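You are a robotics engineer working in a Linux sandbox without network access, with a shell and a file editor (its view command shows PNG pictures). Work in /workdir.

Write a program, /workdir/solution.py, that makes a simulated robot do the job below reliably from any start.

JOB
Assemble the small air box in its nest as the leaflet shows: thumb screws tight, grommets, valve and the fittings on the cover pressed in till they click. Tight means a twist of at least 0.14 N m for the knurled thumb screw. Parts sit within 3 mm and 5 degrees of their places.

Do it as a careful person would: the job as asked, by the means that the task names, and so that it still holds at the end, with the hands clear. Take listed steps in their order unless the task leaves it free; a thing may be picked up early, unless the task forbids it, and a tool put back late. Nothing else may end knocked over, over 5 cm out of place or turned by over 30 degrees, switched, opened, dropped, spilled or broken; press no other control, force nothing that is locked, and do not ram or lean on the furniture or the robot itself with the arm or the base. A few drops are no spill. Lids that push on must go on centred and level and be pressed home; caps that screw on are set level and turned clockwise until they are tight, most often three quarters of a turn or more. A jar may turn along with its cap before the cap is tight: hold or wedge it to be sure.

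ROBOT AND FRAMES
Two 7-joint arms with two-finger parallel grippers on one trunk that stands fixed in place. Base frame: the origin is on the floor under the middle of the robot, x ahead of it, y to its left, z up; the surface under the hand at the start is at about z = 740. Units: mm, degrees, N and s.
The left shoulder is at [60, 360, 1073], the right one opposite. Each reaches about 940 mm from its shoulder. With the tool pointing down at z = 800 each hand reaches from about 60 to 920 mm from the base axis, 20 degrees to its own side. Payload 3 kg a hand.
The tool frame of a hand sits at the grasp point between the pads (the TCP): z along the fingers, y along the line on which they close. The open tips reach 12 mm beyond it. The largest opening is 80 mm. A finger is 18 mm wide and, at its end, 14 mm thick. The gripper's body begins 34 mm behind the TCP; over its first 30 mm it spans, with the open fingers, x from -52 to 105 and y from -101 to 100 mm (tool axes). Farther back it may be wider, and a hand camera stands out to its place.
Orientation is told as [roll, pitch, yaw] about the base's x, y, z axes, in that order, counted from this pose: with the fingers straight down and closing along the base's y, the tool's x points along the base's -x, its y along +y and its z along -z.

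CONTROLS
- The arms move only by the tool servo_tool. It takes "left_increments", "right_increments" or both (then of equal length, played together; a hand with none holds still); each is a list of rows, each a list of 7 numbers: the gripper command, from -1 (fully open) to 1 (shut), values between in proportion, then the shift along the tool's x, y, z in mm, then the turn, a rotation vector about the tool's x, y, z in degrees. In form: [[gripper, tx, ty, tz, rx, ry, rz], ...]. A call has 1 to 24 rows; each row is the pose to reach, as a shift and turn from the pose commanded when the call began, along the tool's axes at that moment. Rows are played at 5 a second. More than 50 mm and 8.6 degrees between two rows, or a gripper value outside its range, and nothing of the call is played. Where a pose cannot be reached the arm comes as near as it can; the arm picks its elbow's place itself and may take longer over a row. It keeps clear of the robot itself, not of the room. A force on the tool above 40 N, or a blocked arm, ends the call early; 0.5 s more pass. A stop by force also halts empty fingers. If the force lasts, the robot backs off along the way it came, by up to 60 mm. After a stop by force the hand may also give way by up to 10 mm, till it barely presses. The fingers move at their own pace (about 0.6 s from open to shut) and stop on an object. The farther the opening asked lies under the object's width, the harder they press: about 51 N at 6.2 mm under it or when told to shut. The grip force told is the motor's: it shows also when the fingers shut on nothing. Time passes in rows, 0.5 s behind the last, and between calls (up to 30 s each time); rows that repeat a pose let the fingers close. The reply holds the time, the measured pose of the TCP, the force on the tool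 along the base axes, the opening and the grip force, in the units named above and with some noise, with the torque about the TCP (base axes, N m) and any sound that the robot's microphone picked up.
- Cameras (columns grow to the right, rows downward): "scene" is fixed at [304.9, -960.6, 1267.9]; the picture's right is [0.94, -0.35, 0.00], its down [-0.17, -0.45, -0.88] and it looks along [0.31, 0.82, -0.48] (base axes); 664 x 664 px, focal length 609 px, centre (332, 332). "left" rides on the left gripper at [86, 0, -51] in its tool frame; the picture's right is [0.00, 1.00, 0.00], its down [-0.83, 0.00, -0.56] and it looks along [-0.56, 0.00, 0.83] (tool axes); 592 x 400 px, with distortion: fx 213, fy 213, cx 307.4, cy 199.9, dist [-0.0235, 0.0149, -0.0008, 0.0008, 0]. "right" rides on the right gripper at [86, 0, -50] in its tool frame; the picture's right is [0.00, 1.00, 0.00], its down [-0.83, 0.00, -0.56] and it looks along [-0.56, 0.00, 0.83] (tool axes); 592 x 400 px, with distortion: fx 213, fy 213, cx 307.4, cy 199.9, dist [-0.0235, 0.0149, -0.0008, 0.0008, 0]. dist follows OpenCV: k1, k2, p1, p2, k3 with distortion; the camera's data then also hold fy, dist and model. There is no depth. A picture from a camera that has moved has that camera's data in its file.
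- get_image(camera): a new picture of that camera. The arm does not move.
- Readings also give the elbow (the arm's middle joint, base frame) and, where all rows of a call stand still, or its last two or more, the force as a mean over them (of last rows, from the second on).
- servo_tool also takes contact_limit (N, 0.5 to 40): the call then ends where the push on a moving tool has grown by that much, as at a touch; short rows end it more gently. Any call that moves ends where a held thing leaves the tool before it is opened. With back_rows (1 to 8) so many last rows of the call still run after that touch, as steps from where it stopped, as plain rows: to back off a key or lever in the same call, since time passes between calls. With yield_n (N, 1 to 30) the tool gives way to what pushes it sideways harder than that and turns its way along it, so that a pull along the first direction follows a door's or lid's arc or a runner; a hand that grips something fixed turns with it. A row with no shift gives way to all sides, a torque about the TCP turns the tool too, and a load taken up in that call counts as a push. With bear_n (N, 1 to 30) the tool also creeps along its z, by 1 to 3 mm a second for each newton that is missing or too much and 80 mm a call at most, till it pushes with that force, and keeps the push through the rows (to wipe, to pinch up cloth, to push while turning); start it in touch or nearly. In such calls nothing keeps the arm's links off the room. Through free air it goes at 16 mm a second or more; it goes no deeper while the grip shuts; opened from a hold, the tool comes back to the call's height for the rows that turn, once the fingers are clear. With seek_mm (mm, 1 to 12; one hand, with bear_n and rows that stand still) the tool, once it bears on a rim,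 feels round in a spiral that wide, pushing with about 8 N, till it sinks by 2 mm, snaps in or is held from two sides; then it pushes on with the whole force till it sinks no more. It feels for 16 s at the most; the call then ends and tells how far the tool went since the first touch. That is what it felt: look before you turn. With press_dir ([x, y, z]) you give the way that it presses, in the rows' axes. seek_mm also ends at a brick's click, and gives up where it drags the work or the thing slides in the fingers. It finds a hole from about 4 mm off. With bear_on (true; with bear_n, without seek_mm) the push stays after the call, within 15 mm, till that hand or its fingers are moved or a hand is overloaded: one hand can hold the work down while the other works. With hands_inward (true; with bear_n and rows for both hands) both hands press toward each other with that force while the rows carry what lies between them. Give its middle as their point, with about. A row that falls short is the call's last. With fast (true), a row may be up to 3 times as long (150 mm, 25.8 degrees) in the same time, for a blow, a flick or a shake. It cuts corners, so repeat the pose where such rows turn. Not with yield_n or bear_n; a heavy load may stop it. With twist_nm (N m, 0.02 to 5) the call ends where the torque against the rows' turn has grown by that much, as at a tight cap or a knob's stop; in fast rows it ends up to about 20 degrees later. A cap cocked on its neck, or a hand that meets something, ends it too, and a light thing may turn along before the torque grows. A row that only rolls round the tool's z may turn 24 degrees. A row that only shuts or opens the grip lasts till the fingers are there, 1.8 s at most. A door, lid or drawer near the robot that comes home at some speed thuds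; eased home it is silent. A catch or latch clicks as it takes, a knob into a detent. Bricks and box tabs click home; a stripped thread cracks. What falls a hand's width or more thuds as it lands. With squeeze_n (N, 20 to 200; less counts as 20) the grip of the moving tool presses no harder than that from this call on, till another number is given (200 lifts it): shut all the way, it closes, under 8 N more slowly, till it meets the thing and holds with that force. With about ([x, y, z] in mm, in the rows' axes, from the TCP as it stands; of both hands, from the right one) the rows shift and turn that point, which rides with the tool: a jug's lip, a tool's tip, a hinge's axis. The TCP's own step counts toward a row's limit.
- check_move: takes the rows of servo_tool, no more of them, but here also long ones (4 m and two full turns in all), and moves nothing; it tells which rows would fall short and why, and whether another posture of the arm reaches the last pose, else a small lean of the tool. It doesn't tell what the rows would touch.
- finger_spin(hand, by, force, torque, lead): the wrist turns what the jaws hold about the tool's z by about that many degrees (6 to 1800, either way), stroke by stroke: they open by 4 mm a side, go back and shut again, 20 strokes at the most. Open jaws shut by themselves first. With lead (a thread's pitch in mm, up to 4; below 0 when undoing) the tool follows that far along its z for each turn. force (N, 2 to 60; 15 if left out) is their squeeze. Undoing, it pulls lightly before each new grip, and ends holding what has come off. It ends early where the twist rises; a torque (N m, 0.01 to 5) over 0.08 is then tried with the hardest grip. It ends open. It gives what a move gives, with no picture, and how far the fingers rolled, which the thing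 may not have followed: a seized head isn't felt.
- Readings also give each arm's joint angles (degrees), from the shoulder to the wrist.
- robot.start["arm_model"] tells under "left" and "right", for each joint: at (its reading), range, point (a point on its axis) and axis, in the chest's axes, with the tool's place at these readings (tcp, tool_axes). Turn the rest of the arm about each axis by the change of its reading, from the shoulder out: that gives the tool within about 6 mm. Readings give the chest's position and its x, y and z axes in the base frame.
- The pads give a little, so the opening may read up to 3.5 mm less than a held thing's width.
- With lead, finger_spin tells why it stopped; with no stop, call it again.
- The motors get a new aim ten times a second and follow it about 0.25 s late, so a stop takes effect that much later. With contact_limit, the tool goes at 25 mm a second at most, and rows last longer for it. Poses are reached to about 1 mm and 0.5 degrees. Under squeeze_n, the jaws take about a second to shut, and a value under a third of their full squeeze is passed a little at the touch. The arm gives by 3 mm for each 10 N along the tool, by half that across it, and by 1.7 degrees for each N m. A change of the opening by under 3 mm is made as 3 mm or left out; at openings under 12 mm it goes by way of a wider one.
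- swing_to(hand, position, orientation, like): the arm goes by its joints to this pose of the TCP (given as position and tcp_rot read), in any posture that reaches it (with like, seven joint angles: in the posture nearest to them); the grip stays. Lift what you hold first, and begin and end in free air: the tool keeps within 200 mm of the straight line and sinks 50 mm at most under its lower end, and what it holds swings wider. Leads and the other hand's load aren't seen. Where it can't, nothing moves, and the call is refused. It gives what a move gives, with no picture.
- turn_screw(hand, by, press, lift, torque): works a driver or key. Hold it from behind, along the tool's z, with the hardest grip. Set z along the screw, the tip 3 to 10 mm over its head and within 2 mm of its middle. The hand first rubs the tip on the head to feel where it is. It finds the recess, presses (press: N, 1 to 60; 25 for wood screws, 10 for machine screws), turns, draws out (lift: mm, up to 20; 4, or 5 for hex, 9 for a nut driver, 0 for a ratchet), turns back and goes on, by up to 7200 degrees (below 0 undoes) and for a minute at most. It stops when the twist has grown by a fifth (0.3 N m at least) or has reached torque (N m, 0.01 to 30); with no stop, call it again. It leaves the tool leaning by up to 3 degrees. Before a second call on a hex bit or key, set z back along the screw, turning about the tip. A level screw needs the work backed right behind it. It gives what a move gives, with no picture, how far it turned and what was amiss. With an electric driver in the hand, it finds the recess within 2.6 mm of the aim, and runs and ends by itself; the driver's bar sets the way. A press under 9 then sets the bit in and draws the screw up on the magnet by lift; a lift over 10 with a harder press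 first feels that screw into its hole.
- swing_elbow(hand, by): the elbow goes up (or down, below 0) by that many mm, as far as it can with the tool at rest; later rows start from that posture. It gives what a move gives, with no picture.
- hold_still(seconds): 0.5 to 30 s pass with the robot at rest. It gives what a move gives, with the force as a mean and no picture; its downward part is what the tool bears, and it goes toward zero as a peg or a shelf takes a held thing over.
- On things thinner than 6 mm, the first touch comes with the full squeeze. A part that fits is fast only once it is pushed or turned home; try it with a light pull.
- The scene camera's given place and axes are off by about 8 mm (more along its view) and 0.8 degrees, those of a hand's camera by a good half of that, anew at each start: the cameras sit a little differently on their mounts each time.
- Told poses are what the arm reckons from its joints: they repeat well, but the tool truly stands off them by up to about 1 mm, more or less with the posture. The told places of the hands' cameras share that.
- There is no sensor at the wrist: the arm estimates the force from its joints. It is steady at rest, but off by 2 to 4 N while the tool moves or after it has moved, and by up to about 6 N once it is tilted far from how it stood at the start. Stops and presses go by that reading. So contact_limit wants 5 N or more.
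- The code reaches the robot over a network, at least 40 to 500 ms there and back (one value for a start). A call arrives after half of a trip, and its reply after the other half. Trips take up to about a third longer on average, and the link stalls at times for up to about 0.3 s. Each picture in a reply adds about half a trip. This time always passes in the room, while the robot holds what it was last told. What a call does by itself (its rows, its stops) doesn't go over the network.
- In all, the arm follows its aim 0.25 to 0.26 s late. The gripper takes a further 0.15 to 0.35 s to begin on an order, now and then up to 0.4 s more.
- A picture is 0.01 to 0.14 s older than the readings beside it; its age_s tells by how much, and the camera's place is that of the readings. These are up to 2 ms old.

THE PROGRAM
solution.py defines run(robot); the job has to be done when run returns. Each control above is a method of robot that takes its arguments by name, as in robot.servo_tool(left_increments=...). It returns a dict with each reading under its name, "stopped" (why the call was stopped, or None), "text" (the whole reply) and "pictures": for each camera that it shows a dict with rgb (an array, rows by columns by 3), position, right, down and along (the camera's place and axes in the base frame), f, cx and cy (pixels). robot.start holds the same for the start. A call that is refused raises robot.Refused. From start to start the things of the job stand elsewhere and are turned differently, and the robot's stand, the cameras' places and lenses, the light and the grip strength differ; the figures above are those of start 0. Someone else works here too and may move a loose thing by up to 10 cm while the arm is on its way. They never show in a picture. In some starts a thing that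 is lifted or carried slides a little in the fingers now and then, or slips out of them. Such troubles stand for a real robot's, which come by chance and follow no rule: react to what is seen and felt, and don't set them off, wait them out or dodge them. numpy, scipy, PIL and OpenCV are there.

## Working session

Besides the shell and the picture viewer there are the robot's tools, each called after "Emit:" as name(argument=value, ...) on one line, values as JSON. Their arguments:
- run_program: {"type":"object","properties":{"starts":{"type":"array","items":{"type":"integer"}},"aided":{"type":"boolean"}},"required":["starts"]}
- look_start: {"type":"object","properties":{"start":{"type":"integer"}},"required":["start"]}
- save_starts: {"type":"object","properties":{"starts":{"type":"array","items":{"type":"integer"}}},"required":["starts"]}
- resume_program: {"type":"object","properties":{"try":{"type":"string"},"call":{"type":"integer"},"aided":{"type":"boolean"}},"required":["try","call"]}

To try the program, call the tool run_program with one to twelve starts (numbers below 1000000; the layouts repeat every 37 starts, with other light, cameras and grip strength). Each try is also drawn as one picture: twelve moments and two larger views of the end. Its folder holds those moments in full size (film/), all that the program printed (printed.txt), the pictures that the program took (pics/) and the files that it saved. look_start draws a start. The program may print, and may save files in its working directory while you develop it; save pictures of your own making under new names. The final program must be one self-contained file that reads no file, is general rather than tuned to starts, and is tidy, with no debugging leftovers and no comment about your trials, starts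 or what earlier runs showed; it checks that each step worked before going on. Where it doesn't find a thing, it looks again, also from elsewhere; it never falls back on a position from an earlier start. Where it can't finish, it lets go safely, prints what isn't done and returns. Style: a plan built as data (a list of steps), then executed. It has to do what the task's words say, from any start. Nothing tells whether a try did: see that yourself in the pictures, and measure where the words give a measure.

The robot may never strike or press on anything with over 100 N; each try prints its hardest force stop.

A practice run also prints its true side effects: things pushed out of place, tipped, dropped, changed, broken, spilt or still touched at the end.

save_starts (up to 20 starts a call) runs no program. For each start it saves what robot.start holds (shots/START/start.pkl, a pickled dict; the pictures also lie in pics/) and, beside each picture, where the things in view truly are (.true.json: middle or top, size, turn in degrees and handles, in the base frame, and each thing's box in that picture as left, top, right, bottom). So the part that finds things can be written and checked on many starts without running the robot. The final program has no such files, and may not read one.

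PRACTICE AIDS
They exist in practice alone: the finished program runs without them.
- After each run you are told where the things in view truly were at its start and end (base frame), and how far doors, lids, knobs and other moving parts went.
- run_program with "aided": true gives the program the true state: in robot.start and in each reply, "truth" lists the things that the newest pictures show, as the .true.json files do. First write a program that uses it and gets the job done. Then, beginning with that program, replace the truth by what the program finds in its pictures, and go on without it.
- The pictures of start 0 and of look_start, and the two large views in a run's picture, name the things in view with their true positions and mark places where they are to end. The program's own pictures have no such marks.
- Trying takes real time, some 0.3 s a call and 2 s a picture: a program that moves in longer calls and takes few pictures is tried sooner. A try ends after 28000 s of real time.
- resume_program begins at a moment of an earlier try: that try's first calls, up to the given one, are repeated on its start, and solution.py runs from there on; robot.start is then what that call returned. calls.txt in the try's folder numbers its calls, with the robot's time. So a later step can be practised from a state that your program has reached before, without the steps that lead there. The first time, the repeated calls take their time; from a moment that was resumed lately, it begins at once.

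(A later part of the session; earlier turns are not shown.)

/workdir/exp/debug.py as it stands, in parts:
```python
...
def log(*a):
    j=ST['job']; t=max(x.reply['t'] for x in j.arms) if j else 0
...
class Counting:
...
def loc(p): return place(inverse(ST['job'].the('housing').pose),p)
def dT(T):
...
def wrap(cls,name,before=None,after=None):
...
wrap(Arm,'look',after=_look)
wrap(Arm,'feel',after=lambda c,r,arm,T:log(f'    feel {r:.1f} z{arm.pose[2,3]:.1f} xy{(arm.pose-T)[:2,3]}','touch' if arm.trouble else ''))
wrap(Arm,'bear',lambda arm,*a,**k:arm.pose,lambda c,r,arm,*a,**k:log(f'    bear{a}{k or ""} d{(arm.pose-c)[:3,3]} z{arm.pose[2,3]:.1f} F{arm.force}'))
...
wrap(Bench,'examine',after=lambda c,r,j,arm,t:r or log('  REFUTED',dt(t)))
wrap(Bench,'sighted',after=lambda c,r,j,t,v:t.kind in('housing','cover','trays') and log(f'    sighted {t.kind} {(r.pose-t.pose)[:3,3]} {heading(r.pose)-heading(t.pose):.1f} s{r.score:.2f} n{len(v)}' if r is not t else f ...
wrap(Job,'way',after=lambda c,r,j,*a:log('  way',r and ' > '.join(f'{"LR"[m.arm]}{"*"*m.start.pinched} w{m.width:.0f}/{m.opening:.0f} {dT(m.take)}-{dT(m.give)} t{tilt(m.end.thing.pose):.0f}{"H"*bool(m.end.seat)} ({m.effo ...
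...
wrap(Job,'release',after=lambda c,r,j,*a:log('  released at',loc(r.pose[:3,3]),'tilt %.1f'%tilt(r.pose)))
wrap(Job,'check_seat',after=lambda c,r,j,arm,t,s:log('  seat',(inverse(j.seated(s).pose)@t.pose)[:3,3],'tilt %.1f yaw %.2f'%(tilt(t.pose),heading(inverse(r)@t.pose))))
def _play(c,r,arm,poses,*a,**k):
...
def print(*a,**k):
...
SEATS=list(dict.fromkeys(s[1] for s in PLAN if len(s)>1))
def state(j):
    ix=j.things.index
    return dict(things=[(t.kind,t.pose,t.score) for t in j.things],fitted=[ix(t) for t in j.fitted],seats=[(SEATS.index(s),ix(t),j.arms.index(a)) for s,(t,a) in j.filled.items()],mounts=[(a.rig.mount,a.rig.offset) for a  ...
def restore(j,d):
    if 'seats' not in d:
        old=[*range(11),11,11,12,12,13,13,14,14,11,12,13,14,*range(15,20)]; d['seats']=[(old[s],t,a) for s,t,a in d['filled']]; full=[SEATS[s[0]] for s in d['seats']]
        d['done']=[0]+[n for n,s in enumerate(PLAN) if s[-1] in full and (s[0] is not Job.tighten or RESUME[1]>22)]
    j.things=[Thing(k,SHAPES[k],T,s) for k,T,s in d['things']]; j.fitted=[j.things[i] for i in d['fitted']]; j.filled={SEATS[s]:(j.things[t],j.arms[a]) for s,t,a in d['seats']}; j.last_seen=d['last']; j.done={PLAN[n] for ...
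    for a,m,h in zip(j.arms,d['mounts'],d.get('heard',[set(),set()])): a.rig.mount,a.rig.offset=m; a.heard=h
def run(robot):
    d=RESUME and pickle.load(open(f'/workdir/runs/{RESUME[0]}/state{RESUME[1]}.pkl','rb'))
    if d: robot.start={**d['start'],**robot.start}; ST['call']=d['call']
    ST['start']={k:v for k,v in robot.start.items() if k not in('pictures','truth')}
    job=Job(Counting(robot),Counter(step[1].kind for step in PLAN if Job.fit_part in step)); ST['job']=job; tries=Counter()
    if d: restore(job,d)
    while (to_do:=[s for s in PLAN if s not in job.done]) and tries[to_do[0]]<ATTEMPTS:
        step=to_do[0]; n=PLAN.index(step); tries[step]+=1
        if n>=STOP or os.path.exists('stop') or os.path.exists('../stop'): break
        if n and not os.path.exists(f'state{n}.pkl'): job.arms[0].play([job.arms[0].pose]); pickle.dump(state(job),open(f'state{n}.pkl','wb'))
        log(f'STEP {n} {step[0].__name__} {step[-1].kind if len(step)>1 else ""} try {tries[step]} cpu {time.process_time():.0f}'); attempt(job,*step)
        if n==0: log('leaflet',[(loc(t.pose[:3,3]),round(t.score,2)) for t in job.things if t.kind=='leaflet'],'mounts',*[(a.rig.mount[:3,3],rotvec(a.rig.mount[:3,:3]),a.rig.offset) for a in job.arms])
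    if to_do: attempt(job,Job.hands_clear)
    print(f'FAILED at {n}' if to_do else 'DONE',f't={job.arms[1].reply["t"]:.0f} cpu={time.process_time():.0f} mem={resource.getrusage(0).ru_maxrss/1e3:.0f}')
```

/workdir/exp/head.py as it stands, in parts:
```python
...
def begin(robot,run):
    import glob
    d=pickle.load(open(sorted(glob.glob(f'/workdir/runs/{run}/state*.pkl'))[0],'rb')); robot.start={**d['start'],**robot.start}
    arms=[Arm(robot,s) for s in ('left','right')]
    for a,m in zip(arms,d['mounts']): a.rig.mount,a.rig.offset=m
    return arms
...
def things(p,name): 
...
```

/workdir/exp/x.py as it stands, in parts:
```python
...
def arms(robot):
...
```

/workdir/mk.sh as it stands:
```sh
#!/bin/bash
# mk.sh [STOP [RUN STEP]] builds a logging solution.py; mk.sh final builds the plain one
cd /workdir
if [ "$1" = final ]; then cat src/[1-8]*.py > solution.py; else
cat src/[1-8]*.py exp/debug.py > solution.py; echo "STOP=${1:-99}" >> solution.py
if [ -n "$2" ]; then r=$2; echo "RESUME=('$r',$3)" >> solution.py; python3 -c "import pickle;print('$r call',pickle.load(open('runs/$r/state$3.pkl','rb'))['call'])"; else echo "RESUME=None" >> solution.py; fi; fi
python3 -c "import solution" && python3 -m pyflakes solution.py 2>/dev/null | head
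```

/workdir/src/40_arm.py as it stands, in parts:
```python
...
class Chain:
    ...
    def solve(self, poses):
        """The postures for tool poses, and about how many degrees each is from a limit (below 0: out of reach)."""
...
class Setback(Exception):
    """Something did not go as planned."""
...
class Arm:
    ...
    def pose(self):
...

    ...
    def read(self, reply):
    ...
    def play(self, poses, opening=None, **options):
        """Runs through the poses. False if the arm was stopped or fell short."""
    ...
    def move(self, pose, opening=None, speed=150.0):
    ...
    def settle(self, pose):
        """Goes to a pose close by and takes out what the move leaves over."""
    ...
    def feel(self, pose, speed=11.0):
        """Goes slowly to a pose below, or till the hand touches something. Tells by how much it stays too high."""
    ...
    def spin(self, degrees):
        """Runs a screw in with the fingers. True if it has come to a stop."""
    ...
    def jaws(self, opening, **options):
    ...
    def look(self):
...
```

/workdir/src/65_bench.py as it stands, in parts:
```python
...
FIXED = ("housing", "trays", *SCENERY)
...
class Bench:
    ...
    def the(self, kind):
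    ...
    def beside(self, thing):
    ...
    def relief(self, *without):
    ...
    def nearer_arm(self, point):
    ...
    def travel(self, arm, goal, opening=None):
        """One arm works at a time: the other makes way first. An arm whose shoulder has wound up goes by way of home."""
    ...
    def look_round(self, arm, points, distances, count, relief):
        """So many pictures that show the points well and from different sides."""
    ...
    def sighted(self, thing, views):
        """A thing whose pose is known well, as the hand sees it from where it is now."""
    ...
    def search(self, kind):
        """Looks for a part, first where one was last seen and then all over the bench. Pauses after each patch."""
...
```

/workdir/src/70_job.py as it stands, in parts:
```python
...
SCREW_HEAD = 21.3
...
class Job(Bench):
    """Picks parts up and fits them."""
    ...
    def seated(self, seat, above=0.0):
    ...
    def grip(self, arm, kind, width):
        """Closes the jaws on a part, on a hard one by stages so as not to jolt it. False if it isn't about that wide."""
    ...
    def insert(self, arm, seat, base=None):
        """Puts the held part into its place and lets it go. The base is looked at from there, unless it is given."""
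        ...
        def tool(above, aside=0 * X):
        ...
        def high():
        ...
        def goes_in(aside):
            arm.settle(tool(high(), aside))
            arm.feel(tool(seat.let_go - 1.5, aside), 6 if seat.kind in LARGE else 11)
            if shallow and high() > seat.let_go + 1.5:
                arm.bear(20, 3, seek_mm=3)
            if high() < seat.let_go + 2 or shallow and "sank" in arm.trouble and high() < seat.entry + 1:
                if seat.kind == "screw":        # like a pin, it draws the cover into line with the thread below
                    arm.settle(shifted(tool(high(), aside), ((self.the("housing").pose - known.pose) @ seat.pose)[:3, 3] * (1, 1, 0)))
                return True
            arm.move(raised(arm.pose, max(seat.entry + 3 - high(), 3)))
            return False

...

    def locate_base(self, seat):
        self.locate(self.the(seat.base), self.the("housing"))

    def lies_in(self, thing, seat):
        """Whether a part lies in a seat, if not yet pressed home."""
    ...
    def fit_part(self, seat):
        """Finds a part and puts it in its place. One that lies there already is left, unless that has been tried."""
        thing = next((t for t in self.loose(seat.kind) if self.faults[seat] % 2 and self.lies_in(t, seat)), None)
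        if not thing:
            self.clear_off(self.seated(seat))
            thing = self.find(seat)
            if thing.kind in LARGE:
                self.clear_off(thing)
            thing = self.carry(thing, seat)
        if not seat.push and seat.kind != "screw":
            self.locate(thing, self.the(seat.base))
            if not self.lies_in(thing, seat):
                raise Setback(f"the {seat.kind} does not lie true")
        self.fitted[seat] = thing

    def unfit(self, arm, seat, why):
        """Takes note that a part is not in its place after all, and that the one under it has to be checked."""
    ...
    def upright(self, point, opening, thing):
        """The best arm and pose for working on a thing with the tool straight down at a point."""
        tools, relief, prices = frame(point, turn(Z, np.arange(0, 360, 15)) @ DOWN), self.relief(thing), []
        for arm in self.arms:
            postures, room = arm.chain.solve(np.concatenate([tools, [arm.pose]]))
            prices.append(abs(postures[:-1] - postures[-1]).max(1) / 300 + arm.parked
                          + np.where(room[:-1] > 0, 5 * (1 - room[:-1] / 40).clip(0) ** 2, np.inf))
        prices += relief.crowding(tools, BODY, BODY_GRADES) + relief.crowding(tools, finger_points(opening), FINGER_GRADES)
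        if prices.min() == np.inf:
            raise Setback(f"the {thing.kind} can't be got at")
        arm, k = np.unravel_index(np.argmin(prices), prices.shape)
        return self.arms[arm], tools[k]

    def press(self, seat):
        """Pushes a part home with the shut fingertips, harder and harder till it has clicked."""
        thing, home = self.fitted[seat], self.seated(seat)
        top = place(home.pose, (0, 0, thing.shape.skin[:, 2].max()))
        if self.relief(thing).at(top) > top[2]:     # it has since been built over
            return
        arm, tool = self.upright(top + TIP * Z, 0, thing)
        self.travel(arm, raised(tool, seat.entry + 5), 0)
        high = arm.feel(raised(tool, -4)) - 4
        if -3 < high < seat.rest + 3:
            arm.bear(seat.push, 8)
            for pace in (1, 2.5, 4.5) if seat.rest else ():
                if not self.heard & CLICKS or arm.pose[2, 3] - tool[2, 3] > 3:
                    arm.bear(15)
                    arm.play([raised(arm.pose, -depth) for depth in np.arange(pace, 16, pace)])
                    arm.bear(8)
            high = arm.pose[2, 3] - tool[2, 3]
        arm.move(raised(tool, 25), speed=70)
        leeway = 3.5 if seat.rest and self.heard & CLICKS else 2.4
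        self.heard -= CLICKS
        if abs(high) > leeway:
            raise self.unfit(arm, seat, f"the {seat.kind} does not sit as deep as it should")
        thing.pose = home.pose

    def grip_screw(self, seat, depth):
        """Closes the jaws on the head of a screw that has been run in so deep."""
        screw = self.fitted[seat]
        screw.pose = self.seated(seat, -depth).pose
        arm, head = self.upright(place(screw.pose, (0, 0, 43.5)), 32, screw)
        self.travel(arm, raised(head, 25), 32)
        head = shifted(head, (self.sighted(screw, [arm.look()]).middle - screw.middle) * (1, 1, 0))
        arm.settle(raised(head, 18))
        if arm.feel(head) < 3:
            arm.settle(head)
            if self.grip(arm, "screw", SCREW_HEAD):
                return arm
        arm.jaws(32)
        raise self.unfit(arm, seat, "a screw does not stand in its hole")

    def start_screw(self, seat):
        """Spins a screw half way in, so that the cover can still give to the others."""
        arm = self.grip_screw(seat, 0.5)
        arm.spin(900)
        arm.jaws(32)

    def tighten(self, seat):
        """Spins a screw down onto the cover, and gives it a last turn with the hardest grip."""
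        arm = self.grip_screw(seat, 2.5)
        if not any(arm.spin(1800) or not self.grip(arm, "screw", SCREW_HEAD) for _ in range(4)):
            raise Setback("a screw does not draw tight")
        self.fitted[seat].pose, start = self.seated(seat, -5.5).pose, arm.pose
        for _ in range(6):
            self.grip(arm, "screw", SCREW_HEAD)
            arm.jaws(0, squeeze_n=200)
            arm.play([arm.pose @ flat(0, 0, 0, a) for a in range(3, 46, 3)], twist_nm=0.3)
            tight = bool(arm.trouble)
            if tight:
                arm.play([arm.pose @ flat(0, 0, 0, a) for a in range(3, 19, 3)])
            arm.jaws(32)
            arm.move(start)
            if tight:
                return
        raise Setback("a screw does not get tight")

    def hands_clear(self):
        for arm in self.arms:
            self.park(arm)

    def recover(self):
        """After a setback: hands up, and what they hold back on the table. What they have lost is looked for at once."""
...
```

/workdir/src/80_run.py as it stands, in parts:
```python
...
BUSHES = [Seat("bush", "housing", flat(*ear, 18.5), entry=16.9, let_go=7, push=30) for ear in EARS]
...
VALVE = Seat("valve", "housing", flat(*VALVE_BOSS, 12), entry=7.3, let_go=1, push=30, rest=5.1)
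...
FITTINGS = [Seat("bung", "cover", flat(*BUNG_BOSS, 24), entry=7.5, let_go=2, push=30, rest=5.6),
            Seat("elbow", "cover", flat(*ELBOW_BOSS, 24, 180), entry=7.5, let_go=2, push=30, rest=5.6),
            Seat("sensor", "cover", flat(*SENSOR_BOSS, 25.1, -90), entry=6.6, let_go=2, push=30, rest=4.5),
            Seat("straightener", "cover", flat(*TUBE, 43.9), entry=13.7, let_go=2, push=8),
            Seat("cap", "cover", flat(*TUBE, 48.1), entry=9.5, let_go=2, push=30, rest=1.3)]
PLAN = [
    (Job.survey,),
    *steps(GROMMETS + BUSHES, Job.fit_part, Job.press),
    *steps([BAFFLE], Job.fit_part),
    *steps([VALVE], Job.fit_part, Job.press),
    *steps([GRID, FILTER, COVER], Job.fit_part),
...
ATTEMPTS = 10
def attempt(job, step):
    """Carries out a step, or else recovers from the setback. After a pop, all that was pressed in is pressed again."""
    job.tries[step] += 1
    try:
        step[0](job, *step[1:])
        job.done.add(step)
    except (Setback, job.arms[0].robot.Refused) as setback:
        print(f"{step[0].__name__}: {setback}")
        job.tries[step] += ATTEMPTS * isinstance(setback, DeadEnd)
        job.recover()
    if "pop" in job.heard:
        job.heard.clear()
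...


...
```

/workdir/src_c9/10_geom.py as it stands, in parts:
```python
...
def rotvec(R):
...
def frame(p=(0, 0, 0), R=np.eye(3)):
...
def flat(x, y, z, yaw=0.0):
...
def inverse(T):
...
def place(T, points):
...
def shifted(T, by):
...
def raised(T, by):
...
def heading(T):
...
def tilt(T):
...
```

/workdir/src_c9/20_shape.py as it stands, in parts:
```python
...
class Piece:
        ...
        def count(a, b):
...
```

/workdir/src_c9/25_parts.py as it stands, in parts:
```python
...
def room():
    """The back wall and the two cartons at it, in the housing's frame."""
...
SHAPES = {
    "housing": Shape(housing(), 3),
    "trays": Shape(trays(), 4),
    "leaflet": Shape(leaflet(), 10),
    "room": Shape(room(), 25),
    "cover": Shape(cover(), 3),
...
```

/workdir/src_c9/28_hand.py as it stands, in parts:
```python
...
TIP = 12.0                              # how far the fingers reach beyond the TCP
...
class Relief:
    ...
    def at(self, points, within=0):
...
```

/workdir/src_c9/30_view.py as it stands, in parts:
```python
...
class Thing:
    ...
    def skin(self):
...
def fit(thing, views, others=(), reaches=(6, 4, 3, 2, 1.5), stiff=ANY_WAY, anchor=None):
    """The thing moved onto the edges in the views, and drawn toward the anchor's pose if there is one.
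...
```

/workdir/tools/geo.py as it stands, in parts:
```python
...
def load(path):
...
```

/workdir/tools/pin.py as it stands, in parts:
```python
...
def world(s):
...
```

```bash
cd /workdir; cat > tools/ed.py <<'EOF'
import re
class Ed:
    def __init__(s,p): s.p='/workdir/'+p; s.s=open(s.p).read()
    def __enter__(s): return s
    def __exit__(s,e,*a):
        if not e: open(s.p,'w').write(s.s)
    def sub(s,a,b):
        assert s.s.count(a)==1,(s.s.count(a),a); s.s=s.s.replace(a,b)
    def method(s,name,new):
        m=re.search(r'    def %s\(.*?(?=\n    def |\n    @|\n\n\S|\Z)'%name,s.s,re.S); assert m,name
        s.s=s.s[:m.start()]+new.lstrip('\n')+s.s[m.end():] if new else s.s[:m.start()]+s.s[m.end()+1:]
    def func(s,name,new):
        m=re.search(r'^def %s\(.*?\n(?=\n\n\S|\n?\Z)'%name,s.s,re.S|re.M); assert m,name
        s.s=s.s[:m.start()]+new.lstrip('\n')+s.s[m.end():] if new else s.s[:m.start()]+s.s[m.end()+2:]
EOF
python - <<'EOF'
import sys; sys.path.insert(0,'tools')
from ed import Ed
with Ed('src/70_job.py') as e:
    e.sub('''                    arm.settle(shifted(tool(high(), aside), ((self.the("housing").pose - known.pose) @ seat.pose)[:3, 3] * (1, 1, 0)))
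''','''                    off = ((self.the("housing").pose - known.pose) @ seat.pose)[:3, 3] * (1, 1, 0)
                    arm.settle(shifted(tool(high(), aside), off))
                    known.pose = shifted(known.pose, off)
''')
    e.method('locate','''
    def locate(self, thing, seat):
        """Looks how a part lies on its base. False if it is off its seat."""
        arm = next((arm for arm in self.arms if not arm.parked), self.nearer_arm(thing.middle))
        views = self.look_round(arm, thing.skin[::len(thing.skin) // 30], (140, 180, 230), 3, self.relief(thing))
        base, seen = self.the(seat.base), fit(thing, views, self.beside(thing))
        if seen.score < 0.2:
            raise Setback(f"the {thing.kind} is not in its place")
        thing.pose = base.pose @ inverse(self.sighted(base, views).pose) @ seen.pose
        if not self.lies_in(thing, seat):
            return False
        thing.pose = flat(*thing.pose[:2, 3], self.seated(seat).pose[2, 3], heading(thing.pose))
        return True
''')
    e.method('locate_base','''
    def locate_base(self, seat):
        self.locate(*next((thing, its) for its, thing in self.fitted.items() if its.kind == seat.base))
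''')
    e.sub('''        if not seat.push and seat.kind != "screw":
            self.locate(thing, self.the(seat.base))
            if not self.lies_in(thing, seat):
                raise Setback(f"the {seat.kind} does not lie true")
''','''        if not seat.push and seat.kind != "screw" and not self.locate(thing, seat):     # the others are checked by touch
            raise Setback(f"the {seat.kind} does not lie true")
''')
    e.sub("self.faults[seat] % 2 and","self.faults[seat] < 2 and")
    e.method('grip_screw','''
    def grip_screw(self, screw):
        """Closes the jaws on the head of a screw. Gives the arm, and whether they have it."""
        arm, head = self.upright(place(screw.pose, (0, 0, 43.5)), 32, screw)
        self.travel(arm, raised(head, 25), 32)
        head = shifted(head, (self.sighted(screw, [arm.look()]).middle - screw.middle) * (1, 1, 0))
        arm.settle(raised(head, 18))
        if arm.feel(head) < 3:
            arm.settle(head)
            if self.grip(arm, "screw", SCREW_HEAD):
                return arm, True
        arm.jaws(32)
        return arm, False
''')
    e.method('start_screw','''
    def start_screw(self, seat):
        """Spins a screw half way in, so that the cover can still give to the others."""
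        screw = self.fitted[seat]
        screw.pose = self.seated(seat, -0.5).pose
        arm, gripped = self.grip_screw(screw)
        if not gripped:
            raise self.unfit(arm, seat, "a screw does not stand in its hole")
        arm.spin(900)
        arm.jaws(32)
        screw.pose = raised(screw.pose, -2)
''')
    e.method('tighten','''
    def tighten(self, seat):
        """Spins a screw down onto the cover, and gives it a last turn with the hardest grip."""
        screw = self.fitted[seat]
        arm, gripped = self.grip_screw(screw)
        facing = arm.pose[:3, :3]
        if not (gripped and any(arm.spin(1800) for _ in range(4))):
            arm.jaws(32)
            raise Setback("a screw does not draw down")
        screw.pose[2, 3] = self.seated(seat, -5.5).pose[2, 3]
        for _ in range(6):
            arm.jaws(32)
            arm.move(frame(arm.pose[:3, 3], facing))
            self.grip(arm, "screw", SCREW_HEAD)
            arm.jaws(0, squeeze_n=200)
            arm.play([arm.pose @ flat(0, 0, 0, a) for a in range(3, 46, 3)], twist_nm=0.3)
            if "torque" in arm.trouble:
                arm.play([arm.pose @ flat(0, 0, 0, a) for a in range(3, 19, 3)])
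                return arm.jaws(32)
        arm.jaws(32)
        raise Setback("a screw does not get tight")
''')
with Ed('src/80_run.py') as e:
    e.sub('''    job.tries[step] += 1
''','''    job.tries[step] += 1
    troubles = (Setback, job.arms[0].robot.Refused)
''')
    e.sub("except (Setback, job.arms[0].robot.Refused) as setback","except troubles as setback")
    e.sub("        job.recover()\n","        with contextlib.suppress(*troubles):\n            job.recover()\n")
with Ed('exp/debug.py') as e:
    e.sub("after=lambda c,r,arm,T:log(f'    feel","after=lambda c,r,arm,T,*a:log(f'    feel")
    e.sub("t.kind in('housing','cover','trays') and log","(t.kind in('housing','cover','trays') or len(v)==1) and log")
    i=e.s.index("wrap(Job,'check_seat'"); j=e.s.index("\n",i)
    e.s=e.s[:i]+"wrap(Job,'lies_in',after=lambda c,r,j,t,s:sys._getframe(2).f_code.co_name=='locate' and log('  seat',t.kind,(inverse(j.seated(s).pose)@t.pose)[:3,3],'tilt %.1f yaw %.2f'%(tilt(t.pose),(heading(inverse(j.seated(s).pose)@t.pose)+90)%180-90)))\nwrap(Job,'has_slid',after=lambda c,r,j,a:r and log('  SLID'))\nwrap(Job,'upright',after=lambda c,r,j,*a:log('  upright',r[0].side,dT(r[1])))"+e.s[j:]
    i=e.s.index("def state(j)"); 
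    e.s=e.s[:i]+'''def state(j):
    ix=j.things.index
    return dict(things=[(t.kind,t.pose,t.score) for t in j.things],seats=[(SEATS.index(s),ix(t),0) for s,t in j.fitted.items()],mounts=[(a.rig.mount,a.rig.offset) for a in j.arms],sore=j.sore,last=j.last_seen,call=ST['call'],start=ST['start'],done=[PLAN.index(s) for s in j.done],heard=[j.heard])
def restore(j,d):
    j.things=[Thing(k,SHAPES[k],T,s) for k,T,s in d['things']]; j.fitted={SEATS[s]:j.things[t] for s,t,a in d['seats']}; j.last_seen=d['last']; j.done={PLAN[n] for n in d['done']}
    j.heard.update(*d['heard'])
    for a,m in zip(j.arms,d['mounts']): a.rig.mount,a.rig.offset=m
def run(robot):
    d=RESUME and pickle.load(open(f'/workdir/runs/{RESUME[0]}/state{RESUME[1]}.pkl','rb'))
    if d: robot.start={**d['start'],**robot.start}; ST['call']=d['call']
    ST['start']={k:v for k,v in robot.start.items() if k not in('pictures','truth')}
    job=Job(Counting(robot),Counter(step[1].kind for step in PLAN if Job.fit_part in step)); ST['job']=job; tries=job.tries
    if d: restore(job,d)
    while (to_do:=[s for s in PLAN if s not in job.done]) and tries[to_do[0]]<ATTEMPTS:
        step=to_do[0]; n=PLAN.index(step)
        if n>=STOP or os.path.exists('stop') or os.path.exists('../stop'): break
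        if n and not os.path.exists(f'state{n}.pkl'): job.arms[0].play([job.arms[0].pose]); pickle.dump(state(job),open(f'state{n}.pkl','wb'))
        log(f'STEP {n} {step[0].__name__} {step[-1].kind if len(step)>1 else ""} try {tries[step]+1} cpu {time.process_time():.0f}'); attempt(job,step)
        if n==0: log('leaflet',[(loc(t.pose[:3,3]),round(t.score,2)) for t in job.things if t.kind=='leaflet'],'mounts',*[(a.rig.mount[:3,3],rotvec(a.rig.mount[:3,:3]),a.rig.offset) for a in job.arms])
    if to_do: attempt(job,PLAN[-1])
    print(f'FAILED at {n}' if to_do else 'DONE',f't={job.arms[1].reply["t"]:.0f} cpu={time.process_time():.0f} mem={resource.getrusage(0).ru_maxrss/1e3:.0f}')
'''
EOF
sed -i "s/Arm(robot,s) for/Arm(robot,s,set()) for/" exp/head.py; cat tools/plan.py; ./mk.sh; sed -n '/def insert/,/def has_slid/p' src/70_job.py | head -5; cat /tmp/small_old.txt | tail -40
```

```text
from pin import *
for s in map(int,sys.argv[1:]):
    j=world(s); t0=time.process_time(); out=[]; H=j.things[0].pose
    j.search=lambda k:1/0
    for action,seat in PLAN[1:-1]:
        if action is not Job.fit_part: continue
        if not j.loose(seat.kind): out.append('none '+seat.kind); continue
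        t,arm=j.choose(seat); tag=f'{seat.kind[:4]} {place(inverse(H),t.middle).round()} t{tilt(t.pose):.0f}: '; show=False
        for n in range(3):
            way=j.way(t,seat); tag+=str(dway(way))+' ;; '
            show|=not way or len(way)>2 or max(m.price for m in way)>6 or way[0].start.pinched
            if not way or not way[0].start.pinched: break
            t.pose=way[0].end.thing.pose
        if show: out.append(tag)
        t.pose=j.seated(seat).pose; j.fitted.append(t)
    print(s,'%.0fs'%(time.process_time()-t0),' | '.join(out),flush=True)
    def insert(self, arm, seat, base=None):
        """Puts the held part into its place and lets it go. The base is looked at from there, unless it is given."""
        known, hover, hidden = self.the(seat.base), seat.entry + 14, bool(base)
        target = site(self.seated(seat, seat.let_go), [arm], self.relief(), self.sore, self.grasp(arm))
        move = Move(target, target)
0 11s min 0.41 mean 0.603 | 
1 12s min 0.46 mean 0.629 | 
2 6s min 0.45 mean 0.630 | 
3 12s min 0.51 mean 0.622 | 
4 13s min 0.42 mean 0.560 | 
5 11s min 0.44 mean 0.611 | 
6 16s min 0.41 mean 0.564 | 
7 14s min 0.31 mean 0.564 cap[400. 232. 15.]0.31 | 
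8 13s min 0.42 mean 0.586 | 
9 22s min 0.30 mean 0.489 bush[-310. -71. 19.]0.31 bush[-323. -76. 19.]0.31 screw[-72. 190. 26.]0.35 screw[-208. -73. 28.]0.30 | MISS bush[787.0, 51.0, 746.0]t79 | MISS bush[702.0, -170.0, 755.0]t0 | MISS screw[748.0, -26.0, 765.0]t0
10 11s min 0.34 mean 0.569 cap[428. 211. 26.]0.34 | off grommet[818.0, 331.0, 749.0] d6 t31/180 0.41
11 8s min 0.49 mean 0.659 | 
12 7s min 0.49 mean 0.623 | 
13 7s min 0.42 mean 0.594 | 
14 7s min 0.45 mean 0.616 | 
15 7s min 0.52 mean 0.625 | 
16 10s min 0.37 mean 0.601 screw[160. 125. 14.]0.37 | 
17 7s min 0.48 mean 0.645 | 
18 16s min 0.40 mean 0.554 | 
19 13s min 0.38 mean 0.570 sensor[229. 356. 9.]0.38 | 
20 15s min 0.42 mean 0.569 | 
21 10s min 0.41 mean 0.603 | 
22 8s min 0.44 mean 0.619 | 
23 13s min 0.41 mean 0.585 | 
24 7s min 0.55 mean 0.652 | 
25 8s min 0.48 mean 0.614 | 
26 9s min 0.50 mean 0.600 | 
27 19s min 0.42 mean 0.546 | short sensor
28 9s min 0.39 mean 0.570 | off grommet[673.0, 199.0, 749.0] d2 t48/64 0.39
29 15s min 0.38 mean 0.559 screw[-70. 186. 28.]0.38 | off grommet[476.0, 136.0, 749.0] d5 t19/0 0.52 | off grommet[771.0, 252.0, 749.0] d5 t0/0 0.68 | off grommet[579.0, 113.0, 749.0] d4 t16/0 0.58 | off screw[770.0, 204.0, 748.0] d5 t76/75 0.48
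30 8s min 0.50 mean 0.637 | 
31 15s min 0.31 mean 0.533 screw[-182. 182. 22.]0.31 | MISS screw[711.0, -125.0, 751.0]t90
32 8s min 0.43 mean 0.630 | 
33 9s min 0.49 mean 0.622 | 
34 12s min 0.37 mean 0.621 screw[153. 174. 18.]0.37 | off screw[785.0, -53.0, 754.0] d4 t75/71 0.37 | short cap
35 8s min 0.49 mean 0.627 | 
36 7s min 0.46 mean 0.615 | 
```

```bash
cd /workdir; export OMP_NUM_THREADS=1 OPENBLAS_NUM_THREADS=1; sed -i 's/j.fitted.append(t)/j.fitted[seat]=t/' tools/plan.py; cat > tools/upr.py <<'EOF'
from pin import *
for s in map(int,sys.argv[1:]):
    j=world(s); out=[]; j.things=[t for t in j.things if t.kind in FIXED]
    def tryit(seat,tag):
        t=j.fitted[seat]; top=place(t.pose,(0,0,t.shape.skin[:,2].max()))
        try: a,T=j.upright(*((place(t.pose,(0,0,43.5)),32) if seat.kind=='screw' else (top+TIP*Z,0)),t); r=a.chain.solve(np.array([T,T@flat(0,0,0,63)]))[1]; 
        except Setback: out.append('NO '+tag+seat.kind); return
        if r[0]<25 or seat.kind=='screw' and r[1]<5: out.append(f'{tag}{seat.kind}{r.round()}')
    for action,seat in PLAN[1:-1]:
        if action is Job.fit_part: t=j.seated(seat); j.things.append(t); j.fitted[seat]=t
        elif action is not Job.locate_base: tryit(seat,'')
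    for seat in BUSHES+FITTINGS[:3]+FITTINGS[4:]: tryit(seat,'end ')
    print(s,j.things[0].pose[:2,3].round(),*out,flush=True)
EOF
time python tools/upr.py 0 1 2 3 4 5 6 7 8 9 10 11 12
```

```text
0 [610. -49.] NO end bush
1 [561. -51.] NO end bush
2 [561.  50.] screw[40.  4.] screw[40.  4.] NO end bush
3 [611. 100.] grommet[23. 23.] bush[24. 24.] screw[32.  5.] screw[32.  5.] NO end bush
4 [561.  50.] screw[40.  4.] screw[40.  4.] NO end bush
5 [610.  -1.] NO end bush
6 [559.  51.] NO end bush
7 [560. -51.] NO end bush
8 [560. 102.] grommet[20. 20.] bush[20. 20.] NO end bush
9 [559. -51.] NO end bush
10 [560.  50.] NO end bush
11 [610.   1.] NO end bush
12 [560.  99.] grommet[21. 21.] bush[21. 21.] screw[33.  2.] screw[33.  2.] NO end bush
real	0m19.056s
user	0m16.772s
sys	0m2.159s
```

```bash
cd /workdir; python - <<'EOF'
import sys; sys.path.insert(0,'tools')
from ed import Ed
with Ed('src/70_job.py') as e:
    e.sub('''        if prices.min() == np.inf:
            raise Setback(f"the {thing.kind} can't be got at")
        arm, k = np.unravel_index(np.argmin(prices), prices.shape)
        return self.arms[arm], tools[k]
''','''        arm, k = np.unravel_index(np.argmin(prices), prices.shape)
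        return self.arms[arm], tools[k] if prices[arm, k] < np.inf else None
''')
    e.sub('''with the tool straight down at a point."""''','''with the tool straight down at a point; no pose if there is no room."""''')
    e.sub('''        if self.relief(thing).at(top) > top[2]:     # it has since been built over
            return
        arm, tool = self.upright(top + TIP * Z, 0, thing)
''','''        arm, tool = self.upright(top + TIP * Z, 0, thing)
        if tool is None:        # it was pressed before, and has since been built over
            return
''')
    e.sub('''        self.travel(arm, raised(head, 25), 32)
''','''        if head is None:
            raise Setback("there is no room for the hand at a screw")
        self.travel(arm, raised(head, 25), 32)
''')
with Ed('exp/debug.py') as e:
    e.sub("r[0].side,dT(r[1]))","r[0].side,r[1] is not None and dT(r[1]))")
with Ed('tools/upr.py') as e:
    e.sub("t); r=a","t); assert T is not None; r=a"); e.sub("except Setback","except AssertionError"); e.sub("BUSHES+FITTINGS[:3]+FITTINGS[4:]","GROMMETS+[VALVE]+BUSHES+FITTINGS")
EOF
export OMP_NUM_THREADS=1 OPENBLAS_NUM_THREADS=1; python tools/upr.py 0 3; ./mk.sh; ls runs/stop 2>/dev/null
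```

```text
0 [610. -49.] NO end grommet NO end grommet NO end grommet NO end valve NO end bush NO end straightener
3 [611. 100.] grommet[23. 23.] bush[24. 24.] screw[32.  5.] screw[32.  5.] NO end grommet NO end grommet NO end grommet NO end valve NO end bush NO end straightener
```

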